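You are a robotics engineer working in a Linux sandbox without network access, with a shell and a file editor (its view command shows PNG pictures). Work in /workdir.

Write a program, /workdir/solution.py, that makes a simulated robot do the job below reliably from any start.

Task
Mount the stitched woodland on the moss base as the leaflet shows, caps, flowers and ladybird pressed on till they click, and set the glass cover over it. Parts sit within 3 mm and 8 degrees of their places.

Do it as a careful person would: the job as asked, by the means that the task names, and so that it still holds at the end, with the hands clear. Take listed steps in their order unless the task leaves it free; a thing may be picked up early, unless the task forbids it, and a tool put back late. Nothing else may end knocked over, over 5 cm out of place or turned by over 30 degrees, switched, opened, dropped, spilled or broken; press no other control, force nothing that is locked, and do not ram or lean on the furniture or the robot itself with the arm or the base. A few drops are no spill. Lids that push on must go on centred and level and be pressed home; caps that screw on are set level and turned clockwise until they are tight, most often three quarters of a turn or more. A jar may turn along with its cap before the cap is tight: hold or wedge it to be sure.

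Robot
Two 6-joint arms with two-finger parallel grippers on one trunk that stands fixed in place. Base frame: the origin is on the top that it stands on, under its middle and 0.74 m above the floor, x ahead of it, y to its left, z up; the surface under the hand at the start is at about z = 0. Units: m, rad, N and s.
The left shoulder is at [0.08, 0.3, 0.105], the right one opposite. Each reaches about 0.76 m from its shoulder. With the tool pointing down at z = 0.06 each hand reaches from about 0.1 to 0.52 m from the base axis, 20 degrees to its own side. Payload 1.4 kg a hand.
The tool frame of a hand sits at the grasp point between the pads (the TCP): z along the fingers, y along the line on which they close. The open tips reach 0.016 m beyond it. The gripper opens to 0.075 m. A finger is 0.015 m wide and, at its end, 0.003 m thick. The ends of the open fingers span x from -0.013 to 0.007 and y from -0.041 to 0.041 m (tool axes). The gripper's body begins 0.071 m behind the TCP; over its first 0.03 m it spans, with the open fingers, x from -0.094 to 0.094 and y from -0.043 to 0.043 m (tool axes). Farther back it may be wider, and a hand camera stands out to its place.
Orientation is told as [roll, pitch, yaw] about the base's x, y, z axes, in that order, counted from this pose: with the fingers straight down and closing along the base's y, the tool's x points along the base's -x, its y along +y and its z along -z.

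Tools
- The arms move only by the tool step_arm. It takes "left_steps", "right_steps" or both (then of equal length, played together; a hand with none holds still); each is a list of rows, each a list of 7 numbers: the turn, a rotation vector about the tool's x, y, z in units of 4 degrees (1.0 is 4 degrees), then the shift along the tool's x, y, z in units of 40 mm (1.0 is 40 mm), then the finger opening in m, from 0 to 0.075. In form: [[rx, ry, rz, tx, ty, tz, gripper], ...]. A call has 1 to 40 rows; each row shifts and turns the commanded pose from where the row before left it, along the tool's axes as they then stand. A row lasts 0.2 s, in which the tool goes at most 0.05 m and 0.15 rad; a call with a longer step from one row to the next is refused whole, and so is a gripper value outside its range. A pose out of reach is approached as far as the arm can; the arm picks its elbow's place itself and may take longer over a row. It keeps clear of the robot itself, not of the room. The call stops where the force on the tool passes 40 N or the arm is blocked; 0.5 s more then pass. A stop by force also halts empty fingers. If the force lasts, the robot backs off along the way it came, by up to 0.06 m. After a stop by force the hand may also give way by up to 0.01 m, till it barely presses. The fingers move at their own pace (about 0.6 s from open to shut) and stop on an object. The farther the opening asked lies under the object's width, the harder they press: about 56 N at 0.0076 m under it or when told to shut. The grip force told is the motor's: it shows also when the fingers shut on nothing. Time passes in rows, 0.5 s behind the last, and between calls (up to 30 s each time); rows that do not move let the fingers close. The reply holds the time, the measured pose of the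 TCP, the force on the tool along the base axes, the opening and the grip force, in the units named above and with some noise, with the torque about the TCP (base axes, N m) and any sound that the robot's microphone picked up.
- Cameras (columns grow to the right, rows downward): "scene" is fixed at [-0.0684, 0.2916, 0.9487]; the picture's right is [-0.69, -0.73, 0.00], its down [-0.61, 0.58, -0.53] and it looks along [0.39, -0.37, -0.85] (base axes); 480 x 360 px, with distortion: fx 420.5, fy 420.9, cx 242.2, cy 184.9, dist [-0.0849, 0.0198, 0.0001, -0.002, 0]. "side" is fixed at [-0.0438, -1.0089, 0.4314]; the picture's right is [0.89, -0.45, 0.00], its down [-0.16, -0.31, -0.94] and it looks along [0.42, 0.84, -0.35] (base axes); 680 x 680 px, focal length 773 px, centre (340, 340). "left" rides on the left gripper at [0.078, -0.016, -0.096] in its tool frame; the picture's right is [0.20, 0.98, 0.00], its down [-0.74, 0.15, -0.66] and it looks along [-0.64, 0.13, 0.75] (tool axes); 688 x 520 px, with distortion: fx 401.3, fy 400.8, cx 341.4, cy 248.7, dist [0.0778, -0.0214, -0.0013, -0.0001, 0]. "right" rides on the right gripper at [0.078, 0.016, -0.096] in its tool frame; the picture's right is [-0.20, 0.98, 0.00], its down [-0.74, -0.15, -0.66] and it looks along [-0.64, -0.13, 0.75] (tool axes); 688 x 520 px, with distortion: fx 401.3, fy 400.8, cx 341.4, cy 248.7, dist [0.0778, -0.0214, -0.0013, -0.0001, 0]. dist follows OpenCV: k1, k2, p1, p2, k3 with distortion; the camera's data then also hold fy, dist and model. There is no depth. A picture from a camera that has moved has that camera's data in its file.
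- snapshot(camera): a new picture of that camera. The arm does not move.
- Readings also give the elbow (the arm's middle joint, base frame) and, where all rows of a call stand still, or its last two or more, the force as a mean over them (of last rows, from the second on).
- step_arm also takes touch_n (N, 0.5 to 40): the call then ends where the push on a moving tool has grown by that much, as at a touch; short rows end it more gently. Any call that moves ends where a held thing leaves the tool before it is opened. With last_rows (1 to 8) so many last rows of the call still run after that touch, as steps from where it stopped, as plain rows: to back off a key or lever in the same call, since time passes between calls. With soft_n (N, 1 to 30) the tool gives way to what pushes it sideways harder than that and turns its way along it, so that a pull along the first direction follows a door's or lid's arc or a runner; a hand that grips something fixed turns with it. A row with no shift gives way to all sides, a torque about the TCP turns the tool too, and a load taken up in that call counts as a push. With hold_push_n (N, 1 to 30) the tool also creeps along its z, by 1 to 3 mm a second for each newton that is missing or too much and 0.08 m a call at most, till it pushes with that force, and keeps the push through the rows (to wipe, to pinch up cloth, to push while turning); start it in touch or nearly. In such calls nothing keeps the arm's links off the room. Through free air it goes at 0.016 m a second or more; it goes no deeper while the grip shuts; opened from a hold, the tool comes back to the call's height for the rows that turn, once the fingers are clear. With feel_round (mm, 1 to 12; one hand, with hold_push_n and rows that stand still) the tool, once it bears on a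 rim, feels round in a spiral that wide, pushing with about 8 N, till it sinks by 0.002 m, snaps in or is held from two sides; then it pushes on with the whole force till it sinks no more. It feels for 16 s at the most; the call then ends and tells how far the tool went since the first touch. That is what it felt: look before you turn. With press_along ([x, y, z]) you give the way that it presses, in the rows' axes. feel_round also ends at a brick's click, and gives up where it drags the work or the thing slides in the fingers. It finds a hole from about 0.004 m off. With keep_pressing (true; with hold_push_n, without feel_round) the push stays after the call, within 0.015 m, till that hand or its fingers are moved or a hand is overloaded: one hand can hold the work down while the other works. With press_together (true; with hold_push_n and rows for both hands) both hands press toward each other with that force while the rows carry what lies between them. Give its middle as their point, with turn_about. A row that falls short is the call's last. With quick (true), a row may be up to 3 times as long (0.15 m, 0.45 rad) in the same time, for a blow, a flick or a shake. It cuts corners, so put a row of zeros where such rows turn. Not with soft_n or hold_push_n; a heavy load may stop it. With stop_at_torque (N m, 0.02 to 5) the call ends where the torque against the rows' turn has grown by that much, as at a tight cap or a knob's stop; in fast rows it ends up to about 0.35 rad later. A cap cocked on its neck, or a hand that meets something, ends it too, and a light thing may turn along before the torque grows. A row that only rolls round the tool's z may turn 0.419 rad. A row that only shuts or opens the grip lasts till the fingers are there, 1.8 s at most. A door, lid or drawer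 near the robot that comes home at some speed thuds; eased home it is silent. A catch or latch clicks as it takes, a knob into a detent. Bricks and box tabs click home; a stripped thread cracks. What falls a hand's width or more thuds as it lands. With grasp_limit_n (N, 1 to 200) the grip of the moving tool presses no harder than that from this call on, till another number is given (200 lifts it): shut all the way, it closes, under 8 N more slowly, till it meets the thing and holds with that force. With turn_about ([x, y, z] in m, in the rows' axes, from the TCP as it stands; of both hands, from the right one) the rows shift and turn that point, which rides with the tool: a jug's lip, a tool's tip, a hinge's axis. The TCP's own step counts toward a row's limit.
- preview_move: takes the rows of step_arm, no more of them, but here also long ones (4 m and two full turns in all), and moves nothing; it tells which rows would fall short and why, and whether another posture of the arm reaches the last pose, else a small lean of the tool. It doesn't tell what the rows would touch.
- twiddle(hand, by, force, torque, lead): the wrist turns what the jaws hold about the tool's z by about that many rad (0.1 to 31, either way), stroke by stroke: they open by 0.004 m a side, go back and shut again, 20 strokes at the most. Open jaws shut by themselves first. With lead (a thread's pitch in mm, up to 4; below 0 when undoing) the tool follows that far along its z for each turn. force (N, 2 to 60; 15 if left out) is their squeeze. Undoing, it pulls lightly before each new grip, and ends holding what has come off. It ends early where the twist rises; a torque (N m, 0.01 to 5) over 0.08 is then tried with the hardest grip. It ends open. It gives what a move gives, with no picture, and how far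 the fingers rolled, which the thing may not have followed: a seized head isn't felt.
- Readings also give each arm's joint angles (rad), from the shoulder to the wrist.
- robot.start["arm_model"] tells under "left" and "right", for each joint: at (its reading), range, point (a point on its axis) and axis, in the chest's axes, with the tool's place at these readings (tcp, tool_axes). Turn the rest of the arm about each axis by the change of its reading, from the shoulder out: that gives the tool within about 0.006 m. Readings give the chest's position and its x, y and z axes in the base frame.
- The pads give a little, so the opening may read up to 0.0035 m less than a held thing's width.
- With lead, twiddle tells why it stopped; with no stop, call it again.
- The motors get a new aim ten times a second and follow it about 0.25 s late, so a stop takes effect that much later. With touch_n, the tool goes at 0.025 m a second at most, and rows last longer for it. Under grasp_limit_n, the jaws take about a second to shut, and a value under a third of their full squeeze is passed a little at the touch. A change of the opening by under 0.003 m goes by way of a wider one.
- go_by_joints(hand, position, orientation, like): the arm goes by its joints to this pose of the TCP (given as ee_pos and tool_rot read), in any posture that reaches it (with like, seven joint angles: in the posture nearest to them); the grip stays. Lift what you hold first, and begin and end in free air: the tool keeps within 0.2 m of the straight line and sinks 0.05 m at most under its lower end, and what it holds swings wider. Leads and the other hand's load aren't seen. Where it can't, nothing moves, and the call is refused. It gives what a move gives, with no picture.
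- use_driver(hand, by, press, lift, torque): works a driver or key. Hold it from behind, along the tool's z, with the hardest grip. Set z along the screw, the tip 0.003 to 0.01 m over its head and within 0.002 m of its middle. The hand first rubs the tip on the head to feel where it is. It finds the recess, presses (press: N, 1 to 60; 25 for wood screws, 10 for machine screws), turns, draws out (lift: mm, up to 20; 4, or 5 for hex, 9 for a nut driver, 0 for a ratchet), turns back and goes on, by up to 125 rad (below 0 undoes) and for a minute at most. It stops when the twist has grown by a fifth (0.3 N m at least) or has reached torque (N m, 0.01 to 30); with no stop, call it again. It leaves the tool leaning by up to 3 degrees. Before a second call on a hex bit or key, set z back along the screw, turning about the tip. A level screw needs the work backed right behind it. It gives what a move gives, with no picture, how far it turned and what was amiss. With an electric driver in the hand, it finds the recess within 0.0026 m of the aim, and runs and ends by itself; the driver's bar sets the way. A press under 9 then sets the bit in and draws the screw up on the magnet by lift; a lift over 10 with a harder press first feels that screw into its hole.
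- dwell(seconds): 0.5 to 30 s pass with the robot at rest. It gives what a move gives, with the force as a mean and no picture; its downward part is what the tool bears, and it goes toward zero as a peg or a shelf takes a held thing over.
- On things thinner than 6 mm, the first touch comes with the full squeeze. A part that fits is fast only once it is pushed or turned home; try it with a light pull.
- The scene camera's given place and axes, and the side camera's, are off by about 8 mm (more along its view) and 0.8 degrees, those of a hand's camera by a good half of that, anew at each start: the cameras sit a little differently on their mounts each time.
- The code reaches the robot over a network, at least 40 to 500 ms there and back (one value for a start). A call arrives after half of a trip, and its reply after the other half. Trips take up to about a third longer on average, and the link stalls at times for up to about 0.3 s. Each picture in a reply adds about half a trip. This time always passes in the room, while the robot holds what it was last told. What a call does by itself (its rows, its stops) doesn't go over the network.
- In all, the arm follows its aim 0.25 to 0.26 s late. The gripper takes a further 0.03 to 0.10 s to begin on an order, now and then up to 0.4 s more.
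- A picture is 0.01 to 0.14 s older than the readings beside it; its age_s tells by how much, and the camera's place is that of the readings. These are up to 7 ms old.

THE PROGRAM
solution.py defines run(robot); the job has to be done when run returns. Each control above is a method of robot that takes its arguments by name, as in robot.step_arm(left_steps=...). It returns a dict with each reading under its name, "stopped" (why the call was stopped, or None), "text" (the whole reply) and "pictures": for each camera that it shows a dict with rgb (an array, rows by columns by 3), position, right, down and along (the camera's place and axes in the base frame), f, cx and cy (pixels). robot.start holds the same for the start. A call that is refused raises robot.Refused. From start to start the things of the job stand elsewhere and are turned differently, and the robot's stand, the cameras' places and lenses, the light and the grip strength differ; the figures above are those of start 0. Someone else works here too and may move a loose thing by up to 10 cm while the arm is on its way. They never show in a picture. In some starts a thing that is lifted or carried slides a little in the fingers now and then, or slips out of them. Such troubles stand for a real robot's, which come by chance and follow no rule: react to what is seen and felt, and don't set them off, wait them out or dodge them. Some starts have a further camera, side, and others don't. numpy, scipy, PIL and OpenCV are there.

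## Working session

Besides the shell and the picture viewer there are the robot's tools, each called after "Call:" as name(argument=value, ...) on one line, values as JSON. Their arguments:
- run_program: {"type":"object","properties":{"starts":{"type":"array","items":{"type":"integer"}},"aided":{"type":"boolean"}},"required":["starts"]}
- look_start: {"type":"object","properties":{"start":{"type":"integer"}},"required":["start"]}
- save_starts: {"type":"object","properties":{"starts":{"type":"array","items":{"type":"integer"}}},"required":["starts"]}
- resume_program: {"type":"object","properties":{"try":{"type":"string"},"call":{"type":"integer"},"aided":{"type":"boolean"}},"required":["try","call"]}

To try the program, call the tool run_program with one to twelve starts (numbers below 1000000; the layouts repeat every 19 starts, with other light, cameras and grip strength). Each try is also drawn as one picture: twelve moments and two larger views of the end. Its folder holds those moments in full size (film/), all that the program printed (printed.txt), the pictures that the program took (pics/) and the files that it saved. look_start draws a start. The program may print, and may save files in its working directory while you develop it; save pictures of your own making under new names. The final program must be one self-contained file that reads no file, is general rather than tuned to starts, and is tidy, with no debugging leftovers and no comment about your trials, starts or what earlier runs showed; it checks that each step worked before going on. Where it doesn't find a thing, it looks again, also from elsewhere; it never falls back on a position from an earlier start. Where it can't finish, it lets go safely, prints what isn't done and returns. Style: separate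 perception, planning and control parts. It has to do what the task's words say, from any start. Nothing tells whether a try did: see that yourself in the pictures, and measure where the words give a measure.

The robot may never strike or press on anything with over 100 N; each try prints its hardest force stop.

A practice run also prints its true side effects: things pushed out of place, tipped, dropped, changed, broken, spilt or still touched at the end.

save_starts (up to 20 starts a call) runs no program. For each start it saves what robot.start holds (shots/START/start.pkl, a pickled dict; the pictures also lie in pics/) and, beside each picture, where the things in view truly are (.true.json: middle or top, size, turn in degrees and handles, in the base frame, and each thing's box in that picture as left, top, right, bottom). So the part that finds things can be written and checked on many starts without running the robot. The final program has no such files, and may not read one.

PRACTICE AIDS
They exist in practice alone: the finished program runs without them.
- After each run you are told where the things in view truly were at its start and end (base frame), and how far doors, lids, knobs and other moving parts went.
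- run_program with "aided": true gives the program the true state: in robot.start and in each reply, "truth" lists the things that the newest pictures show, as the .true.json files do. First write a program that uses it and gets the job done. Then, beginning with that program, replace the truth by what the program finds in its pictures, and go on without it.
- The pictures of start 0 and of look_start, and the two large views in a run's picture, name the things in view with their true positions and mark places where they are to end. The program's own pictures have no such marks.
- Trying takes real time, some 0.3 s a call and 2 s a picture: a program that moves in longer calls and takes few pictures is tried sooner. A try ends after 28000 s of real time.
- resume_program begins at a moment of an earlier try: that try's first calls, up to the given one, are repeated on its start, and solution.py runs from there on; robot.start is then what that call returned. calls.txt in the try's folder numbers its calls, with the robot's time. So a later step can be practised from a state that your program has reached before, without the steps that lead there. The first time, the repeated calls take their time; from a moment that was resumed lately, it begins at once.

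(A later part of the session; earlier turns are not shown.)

```bash
cd /workdir && cat src/70_arm.py src/75_watching.py
```

```text
# =============================================================================================
# Control: moving the arms
# =============================================================================================

ROW_UNITS = np.repeat([4 * DEG, 0.04], 3)
ROW_GRAIN = np.repeat([0.01 * DEG, 0.1 * MM], 3)     # the robot rounds each row to this


def step_between(a, b):
    """The turn and the shift, along its own axes, that take pose a to pose b."""
    step = inverse(a) @ b
    return np.r_[turn_vector(step), step[:3, 3]]


class Arm:
    """Moves one arm and keeps its Hand in the scene up to date.

    The joints are soft and have friction: each trails its aim by a dead band that grows with
    its load, and presses in proportion to how far the aim lies beyond that.
    """

    STIFFNESS = np.array([80, 80, 80, 10, 10, 10])               # N m per rad
    DEAD_BAND = MM * np.array([5.2, 3.8, 4, 7.5, 9.5, 10])
    LOAD_BAND = MM * np.array([0, 1.9, 2.1, 7, 15, 0])           # per N m
    DROOP = MM * np.array([0, 0.3, 0.5, 1, 7, 0])                # per N m
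    GEAR_PLAY = MM * np.array([2.3, 0.8, 0.5, 0.6, 0.8, 1.3])
    JERK = MM * np.array([3, 4, 4, 1.5, 1.5])                    # the least a joint moves surely

    def __init__(self, robot, hand):
        self.robot, self.hand, self.name, self.side = robot, hand, hand.name, hand.side
        self.motors, self.slack = self.read_motors(robot.start), np.zeros(6)
        self.fingers = float(np.clip(robot.start[f"{self.name}_width"], 0, FULL_OPENING))
        self.clicked, self.partner = False, None
        self.lose_aim()
        self.note(robot.start)

    def read_motors(self, reply):
        roll, pitch, yaw = reply[f"{self.name}_tool_rot"]
        return backward(self.side, shift(reply[f"{self.name}_ee_pos"])
                        @ turn_z(yaw) @ turn_y(pitch) @ turn_x(roll) @ TOOL_DOWN)

    def lose_aim(self):
        self.aim, self.aim_known = self.motors, False

    def note(self, reply):
        before, self.motors = self.motors, self.read_motors(reply)
        moved = abs(self.motors - before)
        self.slack = np.clip(self.slack + np.sign(self.trail) * moved * (moved > 2.5 * MM),
                             -self.GEAR_PLAY, self.GEAR_PLAY)
        self.hand.q, self.hand.opening = self.motors - self.slack, reply[f"{self.name}_width"]
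        self.clicked |= any(sound in str(reply.get("heard")) for sound in ("snap", "click"))

    @property
    def trail(self):
        return self.aim - self.motors

    def lengths(self, aims):
        """How far the tool goes from each aim to the next, counting its turn."""
        tools = forward(self.side, aims)
        steps = np.array(list(map(step_between, tools, tools[1:])))
        return np.maximum(norm(steps[:, :3], axis=1) / 3, norm(steps[:, 3:], axis=1))

    def send(self, aims):
        """Plays joint aims, one a row.  Raises Trouble if the robot stops or falls short."""
        aims = np.vstack([self.aim, np.clip(aims, JOINT_LOW, JOINT_HIGH)])
        aims = np.vstack([np.linspace(a, b, 2 + int(length / 0.045))[1:]
                          for a, b, length in zip(aims, aims[1:], self.lengths(aims))])
        for first in range(0, len(aims), 40):
            command, rows = forward(self.side, self.aim), []
            for tool in forward(self.side, aims[first:first + 40]):
                step = np.rint(step_between(command, tool) / ROW_GRAIN) * ROW_GRAIN
                command = command @ shift(step[3:]) @ turn(step[:3])
                rows.append([*(step / ROW_UNITS).tolist(), self.fingers])
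            try:
                reply = self.robot.step_arm(**{f"{self.name}_steps": rows})
            except self.robot.Refused as refusal:
                raise Trouble(str(refusal)) from refusal
            self.aim = backward(self.side, command)
            self.note(reply)
            if reply["stopped"] or f"{self.name} hand out of reach" in reply["text"]:
                self.lose_aim()
                if reply["stopped"]:
                    self.partner.note(reply)
                    self.partner.lose_aim()
                raise Trouble(reply["stopped"] or f"the {self.name} hand fell short of its aim")

    def fix_aim(self):
        """Gives the arm an absolute aim where it stands, as rows only ever change the aim."""
        q, side = np.clip(self.motors, JOINT_LOW + 0.02, JOINT_HIGH - 0.02), self.side
        r = forward(side, q) @ TOOL_DOWN
        angles = [np.arctan2(r[2, 1], r[2, 2]), -np.arcsin(r[2, 0]), np.arctan2(r[1, 0], r[0, 0])]
        position, angles = r[:3, 3].round(3).tolist(), np.round(angles, 3).tolist()
        like = np.array([-side * q[0], q[1], 0, q[2], q[3], side * q[4] + np.pi / 2, -side * q[5]])
        with suppress(self.robot.Refused):
            reply = self.robot.go_by_joints(hand=self.name, position=position, orientation=angles,
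                                            like=like.tolist())
            self.aim = self.read_motors({f"{self.name}_ee_pos": position,
                                         f"{self.name}_tool_rot": angles})
            self.aim_known = not reply["stopped"]
            self.note(reply)

    def strain(self, q, force):
        """How far the aim must lie beyond the joint angles for the pads to push with the force."""
        return force @ self.hand.kinematics.jacobian(q, PADS) / self.STIFFNESS

    def lead(self, q, way):
        """How far the aim must lead the joints at q for each to go its way, from -1 to 1."""
        burden = self.strain(q, -Z * self.hand.load.shape.weight) if self.hand.load else 0
        torques = gravity_torques(q)
        band = self.DEAD_BAND + self.LOAD_BAND * abs(torques + burden * self.STIFFNESS)
        return way * band - self.DROOP * torques - burden

    def ramp(self, start, end, pace):
        """Joint aims from start to end, eased, no row being longer than the pace (m)."""
        count = 2 + int(12 * self.lengths(np.linspace(start, end, 13)).max() / pace)
        speeds = np.r_[1, [2] * (count - 2), 1, 0.3]
        return list(start + (end - start) * (np.cumsum(speeds) / speeds.sum())[:, None])

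    def follow(self, corners):
        """Goes by way of the joint angles, and comes to rest at the last."""
        aims = [self.aim] + [b + self.lead(b, np.clip((b - a) / 0.01, -0.9, 0.9))
                             for a, b in zip([self.motors, *corners], corners)]
        pace = 0.04 if self.hand.load is None else 0.028
        self.send([aim for a, b in zip(aims, aims[1:]) for aim in self.ramp(a, b, pace)]
                  + 2 * aims[-1:])

    def glide(self, *tools, pace=6 * MM, force=0 * Z):
        """Moves the tool straight to each pose; at the last it may push with the force (N)."""
        poses = [self.hand.tool]
        for tool in tools:
            start = poses[-1]
            swing, way = np.split(step_between(start, tool), 2)
            count = 2 + int(max(norm(way), norm(swing) / 6) / pace)
            poses += [start @ shift(way * share) @ turn(swing * share)
                      for share in np.linspace(0, 1, count + 1)[1:]]
        path = self.hand.kinematics.motors(np.array(poses))
        if np.isnan(path).any() or joint_room(path[-1]) < -0.06:
            raise Trouble(f"out of the {self.name} hand's reach")
        ways = np.clip(np.diff(path, axis=0) * count / (2 * MM), -1, 1)
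        aims = [self.motors + self.lead(self.motors, 0.8 * ways[0])]
        aims += [q + self.lead(q, way) + self.GEAR_PLAY * way for q, way in zip(path[1:], ways)]
        rising = np.linspace(0, 1, 2 + int(norm(force) / 5))[1:, None]
        self.send([*aims, *(aims[-1] + self.strain(path[-1], force) * rising)])

    def trim(self, move, rows):
        """Moves some joints a little, while the others stay stuck by their friction."""
        way = np.sign(move)
        taut = way * np.clip(way * self.trail, *(way * self.lead(self.motors, way * [[0.9], [1.6]])))
        start = self.motors + np.where(way, taut, (self.trail + self.lead(self.motors, 0)) / 2)
        self.send([*np.linspace(start, start + move, rows), start + move])

    def settle(self, tool, point, tolerance, weights=np.eye(3)):
        """Trims the arm until a point that rides with the tool is where the pose puts it.

        The miss is weighted by the matrix.  Each try uses the few joints that promise the most.
        """
        for _ in range(6):
            miss = weights @ apply(tool - self.hand.tool, point)
            if norm(miss) < tolerance:
                return
            slopes, choices = weights @ self.hand.kinematics.jacobian(self.hand.q, point), []
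            for used in itertools.product((0, 1), repeat=5):
                some = slopes[:, :5] * used
                move = np.linalg.solve(some.T @ some + 0.03 ** 2 * np.eye(5), some.T @ miss)
                left = np.r_[miss - some @ move, 0.03 * move, norm(some, axis=0) * self.JERK]
                choices.append((norm(left), np.r_[move, 0]))
            self.trim(min(choices[1:], key=lambda choice: choice[0])[1], 3)
            tolerance *= 1.1

    def dip_slope(self, point):
        """How a point that rides with the tool moves when the shoulder alone turns."""
        return self.hand.kinematics.jacobian(self.hand.q, point)[:, 1]

    def dip(self, point, depth):
        """Lowers the point by the shoulder alone, which is the arm's most exact movement."""
        self.trim(np.eye(6)[1] * depth / -self.dip_slope(point)[2], 2 + int(abs(depth) / (2.5 * MM)))

    def press(self, force, rounds):
        """Presses down with the force (N), while the wrist wiggles round so that nothing jams."""
        strain = self.strain(self.hand.q, -Z * force)
        way = np.clip(strain / (4 * MM), -1, 1) * [0, 1, 1, 0, 0, 0]
        goal = self.motors + strain + self.lead(self.motors, way)
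        share = np.linspace(0, 1, 6 * rounds + 2)[1:, None]
        aims = self.aim + (goal - self.aim) * np.minimum(1.3 * share, 1)
        circle = np.sin(2 * np.pi * rounds * share + [np.pi / 2, 0]) * [0.045, 0.037]
        aims[:, 3:5] += circle * np.minimum(2 * np.sin(np.pi * share), 1)
        with suppress(Trouble):                      # a stop by force only ends the pressing
            self.send(aims)

    def relax(self):
        """Takes the tension out of the arm, so that it stays put when it lets go."""
        self.send(np.linspace(self.aim, self.motors, 4)[1:])

    def set_fingers(self, opening):
        opening = float(np.clip(opening, 0, FULL_OPENING))
        if opening != self.fingers:
            self.fingers = opening
            self.send([self.aim])

    def look(self):
        picture = self.robot.snapshot(camera=self.name)["pictures"][self.name]
        view = View(self.name, picture, self.hand.opening, self.hand.balance)
        self.motors = view.q
        self.hand.q = view.q = view.q - self.slack
        view.pose = self.hand.tool @ self.hand.kinematics.mount
        return view


class Arms:
    """Both arms, which make way for each other."""

    def __init__(self, robot, scene, rng):
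        self.scene, self.rng = scene, rng
        self.of = {hand: Arm(robot, hand) for hand in scene.hands.values()}
        for arm in self:
            arm.partner = self.of[scene.other(arm.hand)]

    def __iter__(self):
        return iter(self.of.values())

    def travel(self, arm, goal):
        """Goes to the joint angles by a free way."""
        if not joint_room(goal) > 0:
            raise Trouble(f"out of the {arm.name} hand's reach")
        space = Space(self.scene, arm.hand)
        if not arm.aim_known and space.clearance(arm.hand.q[None])[0] > 5 * MM:
            arm.fix_aim()
        arm.follow(plan_path(space, goal, self.rng))

    def park(self, arm, posture=PARKED):
        self.travel(arm, mirrored(arm.side, posture))

    def withdraw(self):
        for arm in self:
            with suppress(Trouble):
                self.park(arm)

    def go(self, arm, goal):
        """Travels, first sending the other arm aside if it is in the way."""
        other, balls = arm.partner, arm.hand.balls(goal)
        for gap, posture in ((0.1, PARKED), (0.05, ASIDE)):
            if not ball_gaps(balls, other.hand.balls(other.hand.q)).min() < gap:
                with suppress(NoWay):
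                    return self.travel(arm, goal)
            self.park(other, posture)
        return self.travel(arm, goal)

    def aim_camera(self, arm, targets, liking, distances, ignore=(), berth=0.03):
        """Brings the camera to where it sees the target points; False if it cannot.

        It stays the berth away from the other arm.
        """
        space = Space(self.scene, arm.hand, berth=berth)
        for q in itertools.islice(plan_looks(space, targets, liking, self.rng, distances, ignore), 3):
            with suppress(NoWay):
                self.travel(arm, q)
                return True
        return False


# =============================================================================================
# Control: looking for things with the hands' cameras
# =============================================================================================

# Postures of the left arm, high over everything, in which its camera covers the table.
SURVEY = np.array([(swivel, *rest) for swivels, rest in (
    ((0.75, 1.5), (-0.12, 1.44, 1.45, 0, 0)),
    ((1.35, 0.6, -0.15, -0.9), (0.03, 1.28, 1.45, -0.7, -1.65)),
    ((0, -0.75), (-0.12, 1.44, 1.45, 0, 0)),
    ((-1.3, -0.55, 0.2, 0.95), (-0.08, 1.45, 1.42, 0.85, 1.7))) for swivel in swivels])


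def liking_for(elevation, others):
    """Rates lines of sight: short, near the elevation, and across the other ones."""
    def liking(lines):
        alike = abs(unit(lines) @ unit(np.reshape(others, (-1, 3))).T) ** 3
        return (-4 * norm(lines, axis=1) - 1.5 * abs(np.arcsin(unit(lines)[:, 2]) - elevation)
                - alike.max(1, initial=0) - 0.2 * alike.sum(1))
    return liking


class Watcher:
    """Keeps the scene true to what the cameras see."""

    def __init__(self, scene, arms):
        self.scene, self.arms = scene, arms
        self.moss = None

    def survey(self):
        """Calibrates the arms and finds everything."""
        scene, views, tips = self.scene, [], []
        scene.set_clutter(unknown_clutter())
        for arm in self.arms:
            arm.follow([arm.aim - [0, 0.5, 0.05, 0, 0, 0]])
            tips.append(arm.look())
            self.arms.park(arm)
            tips.append(arm.look())
        for arm in self.arms:
            arm.set_fingers(0)
            own = list(self.sweep(arm))
            arm.hand.balance = colour_balance([view.rgb for view in own])
            for view in own:
                view.balance = arm.hand.balance
            views += own
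        self.calibrate(views, tips)
        scene.holder = find_holder(views)
        scene.set_clutter(map_clutter(views))
        self.seek(scene.parts, views)
        scene.set_clutter(map_clutter(views))

    def sweep(self, arm):
        for q in mirrored(arm.side, SURVEY):
            self.arms.go(arm, q)
            yield arm.look()

    def calibrate(self, views, tips):
        """Looks at the empty base from many sides and fits the errors of both arms."""
        near = guess_place(views, BASE, BASE_HEIGHT, BASE_RADIUS)
        if near is None:
            raise Trouble("the moss base is not in sight")
        calibration = Calibration()
        for view in views:
            calibration.add(view, near)
        for arm in self.arms:
            arm.set_fingers(FULL_OPENING)
            lines = []
            while len(lines) < (6 if calibration.sightings(arm.name) >= 5 else 12) and \
                    self.arms.aim_camera(arm, near[None], liking_for(0.9, lines), (0.2, 0.6)):
                views.append(arm.look())
                tips.append(views[-1])
                calibration.add(views[-1], near)
                lines.append(views[-1].eye - near)
            arm.set_fingers(0)
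            self.arms.park(arm)
        if not all(map(calibration.sightings, SIDES)):
            raise Trouble("the sockets of the moss base are not in sight")
        calibration.finish(tips)
        self.scene.base, self.moss = calibration.base, learn_moss(calibration)
        for arm in self.arms:
            arm.hand.kinematics = calibration.arms[arm.name]
        for view in views:
            view.shed()

    def look_at(self, point, views, distances=(0.2, 0.6)):
        """A new view of the point, from another side than the views; None if there is none."""
        lines = [view.eye - point for view in views if view.material_at(view.project(point)) != ROBOT]
        for arm in sorted(self.arms, key=lambda arm: norm(point - swivel_point(arm.side))):
            if arm.hand.load is None and self.arms.aim_camera(arm, point[None] + 0.02 * Z,
                                                              liking_for(1.0, lines), distances):
                return arm.look()
        return None

    def seek(self, parts, views, near=None, patience=14):
        """Looks about until the parts are found and seen from sides that differ enough."""
        scene, tried = self.scene, []
        scene.sought = parts
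        while True:
            for part in parts:
                part.pose = None
            hints = find_parts(scene, parts, views, 0.52 - 0.015 * len(tried)) if views else []
            parts = [part for part in parts
                     if part.pose is None or not is_well_seen(part, views)]
            if not parts or len(tried) >= patience:
                break
            hints += [part.middle for part in parts if part.pose is not None]
            for _ in range(1 if hints else 2):
                tried.append(next_place(scene, views, hints, tried, near))
                view = self.look_at(tried[-1], views)
                views += [view.shed()] if view else []
        scene.sought = []

    def seek_again(self, part):
        """Looks for a lost part, beginning where it last was."""
        self.seek([part], [], None if part.pose is None else part.middle * [1, 1, 0])
        part.mounted = self.scene.is_seated(part)

    def confirm(self, part, view):
        """Refits a resting part in a new view."""
        shape = self.scene.exposed(part.shape, part.pose)
        seen = fit_pose(shape, [view], part.pose, NEARLY_KNOWN)
        if agreement(shape, [view], seen) < 0.35:
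            raise Lost(f"the {part.name} is not where it was", part)
        part.pose = seen

    def check_on(self, part):
        """Goes to see whether a resting part is still there."""
        view = self.look_at(part.pose[:3, 3], [], (0.25, 0.6))
        if view:
            self.confirm(part, view)

    def check_seated(self, part, view):
        """Makes sure that a part that has been let go sits in its place."""
        shape, view.doubt = part.shape.without_foot, 0.3
        doubt = ON_PLINTH if part.shape.kind == "cover" else IN_SEAT
        seat = part.shape.nearest_alike(self.scene.seat(part), part.pose)
        part.pose = fit_pose(shape, [view], seat, doubt, seat, (4, 2, 1.5))
        part.mounted = self.scene.is_seated(part) and (
            part.clicked or agreement(shape, [view], part.pose) > 0.22)
        if not part.mounted:
            raise Lost(f"the {part.name} does not sit in its place", part)
        part.pose = fit_pose(shape, [view], seat, doubt * [1, 1, 0.05, 1, 1, 1], seat, (3, 1.5))

    def check_cover(self, cover):
        """Makes sure, from two sides, that the cover's knob stands over the middle of the base."""
        lines, targets = [], apply(self.scene.seat(cover), [0 * Z, cover.shape.height * Z])
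        for arm in self.arms:
            if self.arms.aim_camera(arm, targets, liking_for(0.8, lines), (0.3, 0.6),
                                    self.scene.parts):
                view = self.watch_base(arm)
                lines.append(view.eye - targets[0])
                if view.material_at(view.project(targets[1] - 0.012 * Z)) != ROBOT:
                    self.check_seated(cover, view)

    def seek_base(self):
        """Finds the base anew, after it has been moved."""
        scene, views, near = self.scene, [], self.scene.base[:3, 3]
        for _ in range(6):
            view = self.look_at(near, views, (0.3, 0.6))
            if view:
                views.append(view)
                place = guess_place(views, BASE, BASE_HEIGHT, BASE_RADIUS)
                near = near if place is None else place
                pose = locate_base(view, shift(near) @ turn_z(heading(scene.base)), self.moss)
                if pose is not None:
                    return scene.move_base(pose)
        raise BaseMoved("the moss base is not in sight")

    def watch_base(self, arm):
        """A view of the base, whose pose it brings up to date."""
        view = arm.look()
        pose = locate_base(view, self.scene.base, self.moss)
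        if pose is not None:
            self.scene.move_base(pose)
        elif not may_show_base(view, self.scene.base):
            raise BaseMoved("the moss base is not where it was")
        return view

    def measure_load(self, hand, views):
        """Refits how the load lies in the hand, unless the views show it too poorly for that."""
        part, believed = hand.load, hand.tool @ hand.hold
        for view in views:
            view.doubt = 8.0 if len(views) > 1 and view.hand != hand.name else 0.1
        pose, score = fit_held(hand, views)
        needed = min(0.75 * hand.certainty, agreement(part.shape, views, believed) + 0.2)
        if score > max(needed, 0.2):
            hand.hold, hand.certainty = inverse(hand.tool) @ pose, score
        elif is_absent(part.shape, views, believed):
            raise Slipped(f"the {part.name} has slipped in the {hand.name} hand")
        part.pose = hand.tool @ hand.hold

    def measure_cover(self, hand, view):
        """Refits, in a view from the other hand, how the cover hangs in this one."""
        cover = hand.load
        pose = fit_pose(cover.shape, [view], hand.tool @ hand.hold, HANGING,
                        reaches=(16, 12, 8, 4, 2, 2))
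        if agreement(cover.shape, [view], pose) < 0.2:
            raise Slipped("the cover does not hang as it should")
        cover.pose, hand.hold = pose, inverse(hand.tool) @ pose
```

```bash
cd /workdir && cat src/80_skills.py src/90_job.py
```

```text
# =============================================================================================
# Control: handling the parts
# =============================================================================================

LIGHT_PUSH, FIRM_PUSH = 13, 23       # N

# Where a part is offered to its seat in successive tries: towards the camera, and across.
OFFERS = MM * np.array([[0, 0], [0, 0], [0, 0], [-1.8, 0], [1.8, 0], [0, 1.8], [0, -1.8]])


class Handler:
    """Picks parts up, passes them on and puts them down."""

    def __init__(self, scene, arms, watcher, rng):
        self.scene, self.arms, self.watcher, self.rng = scene, arms, watcher, rng

    def move_in(self, arm, part, grip, tool):
        """Moves the open fingers round a resting part; returns the tool pose at which to shut.

        Beside a low part the tips feel for the ground, which tells the part's height best.
        """
        hand, tips = arm.hand, finger_corners(arm.fingers)
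        ground = apply(part.pose, part.shape.corners)[:, 2].min()
        over = apply(tool, tips)[:, 2].min() - ground
        way = [tool @ grip.retreat @ shift(4 * MM * Z), tool]
        if over > 8 * MM or self.scene.is_engaged(part):
            arm.glide(*way)
            return tool
        arm.glide(*way, shift(-Z * (over + 7 * MM)) @ tool)
        higher = apply(hand.tool, tips)[:, 2].min() + 0.5 * MM - ground
        if higher > 7 * MM:
            arm.glide(tool @ grip.retreat)
            raise Lost(f"the {arm.name} hand came down on something by the {part.name}", part)
        return shift(Z * higher) @ tool

    def close_on(self, arm, part, grip, tool, shortfall=0.0):
        """Shuts the fingers at the tool pose and checks what they hold."""
        hand = arm.hand
        arm.settle(tool, PADS, 1.4 * MM)
        x, _, z = apply(inverse(hand.tool) @ tool, PADS) - PADS
        arm.set_fingers(0)
        if not -4.2 * MM < hand.opening - grip.width < 5 * MM:
            arm.set_fingers(max(grip.width, hand.opening) + 0.012)
            arm.glide(tool @ grip.retreat)
            raise Lost(f"the {arm.name} hand did not get hold of the {part.name}", part)
        hand.load, hand.grip, hand.certainty, arm.clicked = part, grip, 0.0, False
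        hand.hold = shift([x, 0, z + shortfall]) @ inverse(grip.pose)

    def let_go(self, arm, opening):
        """Opens the fingers and draws them back from the part."""
        hand, part = arm.hand, arm.hand.load
        arm.relax()
        arm.set_fingers(opening)
        part.pose, hand.load = hand.tool @ hand.hold, None
        with suppress(Trouble):
            arm.glide(hand.tool @ hand.grip.retreat, pace=8 * MM)

    def pick(self, arm, part, grip, reach):
        """Takes hold of the part and lifts it, unless it is already partly in its seat."""
        hand, cover = arm.hand, self.scene.part("cover")
        before = part.pose
        if not cover.mounted and cover.pose is not None \
                and norm(reach.tool[:2, 3] - cover.pose[:2, 3]) < COVER_RADIUS + 0.15:
            self.watcher.check_on(cover)
        arm.set_fingers(reach.opening)
        self.arms.go(arm, hand.kinematics.motors(reach.tool @ grip.retreat))
        self.watcher.confirm(part, arm.look())
        tool = self.move_in(arm, part, grip, part.pose @ inverse(before) @ reach.tool)
        self.close_on(arm, part, grip, tool, reach.shortfall)
        if part is cover or not self.scene.is_engaged(part):
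            arm.glide(shift(part.shape.lift) @ hand.tool, pace=8 * MM)
            part.pose = hand.tool @ hand.hold
            if part is not cover:
                self.watcher.measure_load(hand, [arm.look()])

    def reach_for(self, hand, pose):
        """How the hand can leave its load, as it holds it, at the pose."""
        grip = replace(hand.grip, pose=inverse(hand.hold))
        reach = plan_reaches(self.scene, hand, hand.load, pose, [grip])[0]
        if reach.tool is None:
            raise NoWay(f"no room for the {hand.name} hand to put the {hand.load.name} down")
        return reach

    def carry_over(self, arm, reach):
        hand = arm.hand
        self.arms.go(arm, hand.kinematics.motors(shift(hand.load.shape.lift) @ reach.tool))

    def lower(self, arm, reach):
        """Leaves the load on the table, and looks how it has come to lie."""
        hand, part = arm.hand, arm.hand.load
        self.carry_over(arm, reach)
        arm.glide(shift(6 * MM * Z) @ reach.tool, shift(-4 * MM * Z) @ reach.tool)
        self.let_go(arm, reach.opening)
        part.pose = shift(-Z * apply(part.pose, part.shape.corners)[:, 2].min()) @ part.pose
        if part.shape.kind == "cover":
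            self.watcher.check_on(part)
        else:
            self.watcher.confirm(part, arm.look())

    def set_down(self, arm, spot):
        self.lower(arm, self.reach_for(arm.hand, spot))

    def put_away(self, arm):
        """Sets the load down wherever, and in whichever way, that can be done."""
        hand, part = arm.hand, arm.hand.load
        for rest in part.shape.rests:
            for spot in free_spots(self.scene, part, rest, [hand], self.rng)[:15]:
                with suppress(NoWay):
                    return self.set_down(arm, spot)
        self.lower(arm, plan_release(self.scene, hand, self.rng))
        raise Lost(f"the {part.name} had to be left to topple", part)

    def slide(self, part, push):
        """Pushes the part over the table, with the finger tips just touching that."""
        arm = self.arms.of[push.hand]
        way = (push.end - push.start)[:3, 3]
        arm.set_fingers(push.opening)
        self.arms.go(arm, push.hand.kinematics.motors(shift(PUSH_LIFT) @ push.start))
        self.watcher.confirm(part, arm.look())
        arm.glide(shift(-9 * MM * Z) @ push.start)
        rise = (push.hand.tool - push.start)[2, 3] + MM
        arm.glide(shift(Z * rise) @ push.start, shift(Z * rise) @ push.end)
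        part.pose = push.spot
        arm.glide(shift(-0.012 * unit(way)) @ push.hand.tool,
                  shift(PUSH_LIFT - 0.012 * unit(way)) @ push.end)
        self.watcher.seek_again(part)

    def hand_over(self, giver, grips):
        taker, part = giver.partner, giver.hand.load
        for grip in grips:
            meeting = plan_meeting(self.scene, giver.hand, giver.hand.hold @ grip.pose, self.rng)
            if meeting is not None:
                break
        else:
            raise Trouble(f"the hands cannot meet at the {part.name}")
        self.arms.go(giver, meeting)
        taker.set_fingers(grip.width + 0.016)
        planned = giver.hand.tool @ giver.hand.hold @ grip.pose
        self.arms.travel(taker, taker.hand.kinematics.motors(planned @ grip.retreat))
        view = taker.look()
        self.watcher.measure_load(giver.hand, [giver.look(), view])
        if norm(turn_vector(inverse(planned) @ part.pose @ grip.pose)) > 10 * DEG:
            raise Trouble(f"the {part.name} has swung round in the {giver.name} hand")
        view.doubt = 0.1
        tool = fit_pose(part.shape, [view], part.pose, OFFERED) @ grip.pose
        taker.glide(tool @ grip.retreat @ shift(4 * MM * Z), tool)
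        self.close_on(taker, part, grip, tool)
        self.let_go(giver, giver.hand.opening + 9 * MM)
        self.watcher.measure_load(taker.hand, [taker.look(), giver.look()])


class Fitter:
    """Puts the part that a hand holds in its seat."""

    def __init__(self, scene, arms, watcher, handler):
        self.scene, self.arms, self.watcher, self.handler = scene, arms, watcher, handler

    def tool_for(self, hand, height):
        """The tool pose that puts the load upright at the height over its seat."""
        goal = hand.load.shape.nearest_alike(self.scene.seat(hand.load), hand.tool @ hand.hold)
        return goal @ shift(Z * height) @ inverse(hand.hold)

    def offset(self, hand):
        """Where the load's foot is in the frame of its seat."""
        return (inverse(self.scene.seat(hand.load)) @ hand.tool @ hand.hold)[:3, 3]

    def observe(self, arm):
        """A view in which the base and the arm's load are measured anew."""
        if arm.hand.load.shape.kind == "cover":
            view = self.watcher.watch_base(arm.partner)
            self.watcher.measure_cover(arm.hand, view)
        else:
            view = self.watcher.watch_base(arm)
            self.watcher.measure_load(arm.hand, [view])
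        return view

    def offer_up(self, arm, offer, hover, depth):
        """Lines the load up over the mouth of its seat, and dips it that deep into the mouth.

        Returns the view by which it went.
        """
        hand, entry = arm.hand, arm.hand.load.shape.entry
        for _ in range(4):
            view = self.observe(arm)
            foot, across = hand.hold[:3, 3], hand.tool[:3, 1]
            slope = arm.dip_slope(foot) / arm.dip_slope(foot)[2]
            tool = (shift(hover * slope + offer @ [np.cross(Z, across), across])
                    @ self.tool_for(hand, entry))
            if norm(apply(tool - hand.tool, foot)) < 5 * MM \
                    and norm(turn_vector(inverse(tool) @ hand.tool)) < 3 * DEG:
                break
            arm.glide(tool)
        arm.settle(tool, foot, 0.45 * MM, np.eye(3) - 0.9 * np.outer(slope, Z))
        arm.dip(foot, self.offset(hand)[2] - entry + depth)
        return view

    def learn_from_touch(self, hand, view):
        """Corrects the hold, along the line of sight, by where the load has met the seat's rim."""
        sight = (hand.tool @ hand.hold)[:3, 3] - view.eye
        too_high = np.clip(self.offset(hand)[2] - hand.load.shape.entry, -6 * MM, 6 * MM)
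        hand.hold = inverse(hand.tool) @ shift(-sight * too_high / sight[2]) @ hand.tool @ hand.hold

    def try_seat(self, arm, offer):
        """Offers the load to its seat once and presses it home if it enters; True if it did."""
        hand, shape = arm.hand, arm.hand.load.shape
        self.offer_up(arm, offer, 4 * MM, 9 * MM)
        arm.press(LIGHT_PUSH, 2)
        if shape.snaps_on and not arm.clicked:
            arm.press(FIRM_PUSH, 1)
        if shape.snaps_on and arm.clicked:
            return True
        view = self.watcher.watch_base(arm)
        if shape.has_peg and self.offset(hand)[2] < shape.entry / 2:
            arm.press(FIRM_PUSH, 1)
            return True
        self.learn_from_touch(hand, view)
        arm.relax()
        arm.dip(hand.hold[:3, 3], -6 * MM)
        return False

    def mount(self, arm):
        hand, part = arm.hand, arm.hand.load
        reach = self.handler.reach_for(hand, self.scene.seat(part))
        if self.scene.is_engaged(part):
            arm.press(FIRM_PUSH, 3)
            if part.shape.has_peg or arm.clicked:
                return self.release(arm, reach.opening)
            arm.glide(shift(part.shape.lift) @ hand.tool)
        self.handler.carry_over(arm, reach)
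        offers = OFFERS if part.shape.has_peg or part.failures else OFFERS[:3]
        if not any(self.try_seat(arm, offer) for offer in offers):
            arm.glide(self.tool_for(hand, part.shape.lift[2]))
            raise Slipped(f"the {part.name} did not go home")
        self.release(arm, reach.opening)

    def release(self, arm, opening):
        """Lets go of a part in its seat, and looks whether it sits."""
        part = arm.hand.load
        self.handler.let_go(arm, opening)
        part.pose = part.shape.nearest_alike(self.scene.seat(part), part.pose)
        part.clicked = part.shape.snaps_on and arm.clicked
        part.mounted = self.scene.is_seated(part)
        if part.shape.kind == "cover":
            self.arms.withdraw()
            self.watcher.check_cover(part)
        else:
            self.watcher.check_seated(part, self.watcher.watch_base(arm))

    def post(self, observer):
        """Sends an arm to where it sees the base and the space over it."""
        lines, middle = [], self.scene.base[:3, 3]
        observer.set_fingers(0)
        for elevation in (0.75, 0.9, 0.6, 0.9):
            if self.arms.aim_camera(observer, middle + [0 * Z, 0.08 * Z],
                                    liking_for(elevation, lines), (0.3, 0.7), self.scene.parts, 0.06):
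                view = observer.look()
                if locate_base(view, self.scene.base, self.watcher.moss) is not None:
                    return
                lines.append(view.eye - middle)
        raise BaseMoved("the moss base does not show under the cover")

    def try_cover(self, arm, offer):
        """Lowers the cover onto the base once; True if its rim went round the moss."""
        hand, shape = arm.hand, arm.hand.load.shape
        view = self.offer_up(arm, offer, 6 * MM, 4 * MM)
        arm.glide(self.tool_for(hand, 7 * MM), self.tool_for(hand, 0), pace=3 * MM,
                  force=-Z * shape.weight)
        if self.offset(hand)[2] < shape.entry / 2:
            return True
        self.learn_from_touch(hand, view)
        arm.glide(shift(0.012 * Z) @ hand.tool)
        return False

    def set_cover(self, arm):
        """Lowers the cover over the woodland in stages, watched by the other hand's camera."""
        hand, cover = arm.hand, arm.hand.load
        reach = self.handler.reach_for(hand, self.scene.seat(cover))
        self.handler.carry_over(arm, reach)
        self.post(arm.partner)
        for height in (0.135, 0.08, 0.03):
            self.observe(arm)
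            arm.glide(self.tool_for(hand, self.offset(hand)[2]), self.tool_for(hand, height))
        if not any(self.try_cover(arm, offer) for offer in OFFERS):
            raise Slipped("the cover did not go down round the moss")
        self.release(arm, reach.opening)


# =============================================================================================
# The job
# =============================================================================================

LEAFLET_STEPS = (("acorn", "snail"), ("stalk",), ("fern", "stem"), ("cap", "flower"),
                 ("ladybird",), ("cover",))
TRIES_AT_A_TIME, MOST_FAILURES = 3, 12


class Job:
    def __init__(self, robot):
        self.scene, self.rng = Scene(), np.random.default_rng(0)
        self.arms = Arms(robot, self.scene, self.rng)
        self.watcher = Watcher(self.scene, self.arms)
        self.handler = Handler(self.scene, self.arms, self.watcher, self.rng)
        self.fitter = Fitter(self.scene, self.arms, self.watcher, self.handler)
        self.troubles = []           # those from which it has still to recover, the latest last

    def follow(self, part, route):
        """Does the next stage of the route."""
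        arm = self.arms.of[route.hand]
        if route.pick:
            self.handler.pick(arm, part, route.grip, route.pick)
        elif route.takers:
            self.handler.hand_over(arm, route.takers)
        elif route.spot is not None:
            self.handler.set_down(arm, route.spot)
        elif part.shape.kind == "cover":
            self.fitter.set_cover(arm)
        else:
            self.fitter.mount(arm)

    def clear_way(self, part):
        """Puts aside a loose part that keeps the hands from this one, or else moves this one."""
        loose = sorted((other for other in self.scene.resting()
                        if other is not part and not other.mounted),
                       key=lambda other: ball_gaps(placed(other.pose, other.shape.balls),
                                                   np.r_[part.middle, 0][None]).min())[:4]
        groups = [[other] for other in loose] + [loose[:2], loose]
        blockers = (other for group in groups
                    if RoutePlanner(self.scene, part, self.rng, group).plan().hand
                    for other in group)
        for other in itertools.chain(blockers, [part]):
            route = RoutePlanner(self.scene, other, self.rng).plan_aside(part.middle)
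            if route.hand:
                self.follow(other, route)
                return self.follow(other, replace(route, pick=None))
        push = RoutePlanner(self.scene, part, self.rng).plan_push()
        if push is None:
            raise Trouble(f"no hand can bring the {part.name} to its place")
        self.handler.slide(part, push)

    def advance(self, part):
        """Brings the part one stage nearer to its seat."""
        if part.pose is None:
            raise Lost(f"the {part.name} has not been found", part)
        route = RoutePlanner(self.scene, part, self.rng).plan()
        if route.hand:
            self.follow(part, route)
        elif part in self.scene.resting():
            self.clear_way(part)
        else:
            raise Slipped(f"the {part.name} cannot be mounted as it is held")

    def secure_load(self, arm, trouble):
        """Makes sure that the hand still holds its load, and frees it if it holds badly."""
        hand, part = arm.hand, arm.hand.load
        part.pose = hand.tool @ hand.hold
        arm.send([arm.aim] * 4)
        if hand.opening < 1.5 * MM:
            hand.load = None
            raise Lost(f"the {part.name} has dropped out of the {arm.name} hand", part)
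        if part is arm.partner.hand.load:
            self.handler.let_go(arm, hand.opening + 9 * MM)
        elif self.scene.is_engaged(part) and part.shape.kind != "cover":
            if isinstance(trouble, (Slipped, BaseMoved)):
                self.fitter.release(arm, hand.opening + 9 * MM)
        else:
            if self.scene.is_engaged(part):
                arm.glide(self.fitter.tool_for(hand, part.shape.lift[2]))
            if isinstance(trouble, Slipped):
                self.handler.put_away(arm)

    def recover(self, trouble):
        """Finds out how things stand after the trouble."""
        for arm in self.arms:
            if arm.hand.load:
                self.secure_load(arm, trouble)
        if isinstance(trouble, BaseMoved):
            self.arms.withdraw()
            self.watcher.seek_base()
        if isinstance(trouble, Lost) and trouble.part not in self.scene.loads():
            self.watcher.seek_again(trouble.part)

    def work_on(self, part):
        """Tries a few times to mount the part, and ends with empty hands if it can."""
        limit = min(part.failures + TRIES_AT_A_TIME, MOST_FAILURES)
        for _ in range(40):
            holders = [arm for arm in self.arms if arm.hand.load]
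            try:
                if self.troubles:
                    self.recover(self.troubles[-1])
                    self.troubles.pop()
                elif holders and (part.failures >= limit or holders[0].hand.load is not part):
                    self.handler.put_away(holders[0])
                elif part.mounted or part.failures >= limit:
                    return
                else:
                    self.advance(part)
            except Trouble as trouble:
                print(f"Setback: {trouble}.")
                part.mishaps += ([arm.hand.tool for arm in self.arms],)
                self.troubles = self.troubles + [trouble] if len(self.troubles) < 4 else []

    def is_due(self, part):
        """Whether the part is still to be mounted and all that must go before it is."""
        if part.shape.kind == "cover":
            return all(other.mounted != (other is part) for other in self.scene.parts)
        return not part.mounted and self.scene.has_seat(part)

    def assemble(self):
        """Goes through the leaflet's steps, coming back to parts that gave trouble."""
        parts = []
        for kinds in LEAFLET_STEPS:
            parts += [part for part in self.scene.parts if part.shape.kind in kinds]
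            for part in filter(self.is_due, parts * 3):
                self.work_on(part)

    def finish(self):
        """Puts down whatever is still held, and takes the hands away."""
        for arm in self.arms:
            if arm.hand.load:
                with suppress(Trouble):
                    self.handler.put_away(arm)
        self.arms.withdraw()


def run(robot):
    job = Job(robot)
    try:
        job.watcher.survey()
        job.assemble()
    except Trouble as trouble:
        print(f"Giving up: {trouble}.")
    job.finish()
    missing = [part.name for part in job.scene.parts if not part.mounted]
    print(f"Not done: {', '.join(missing)}." if missing else "The woodland is mounted and covered.")
```

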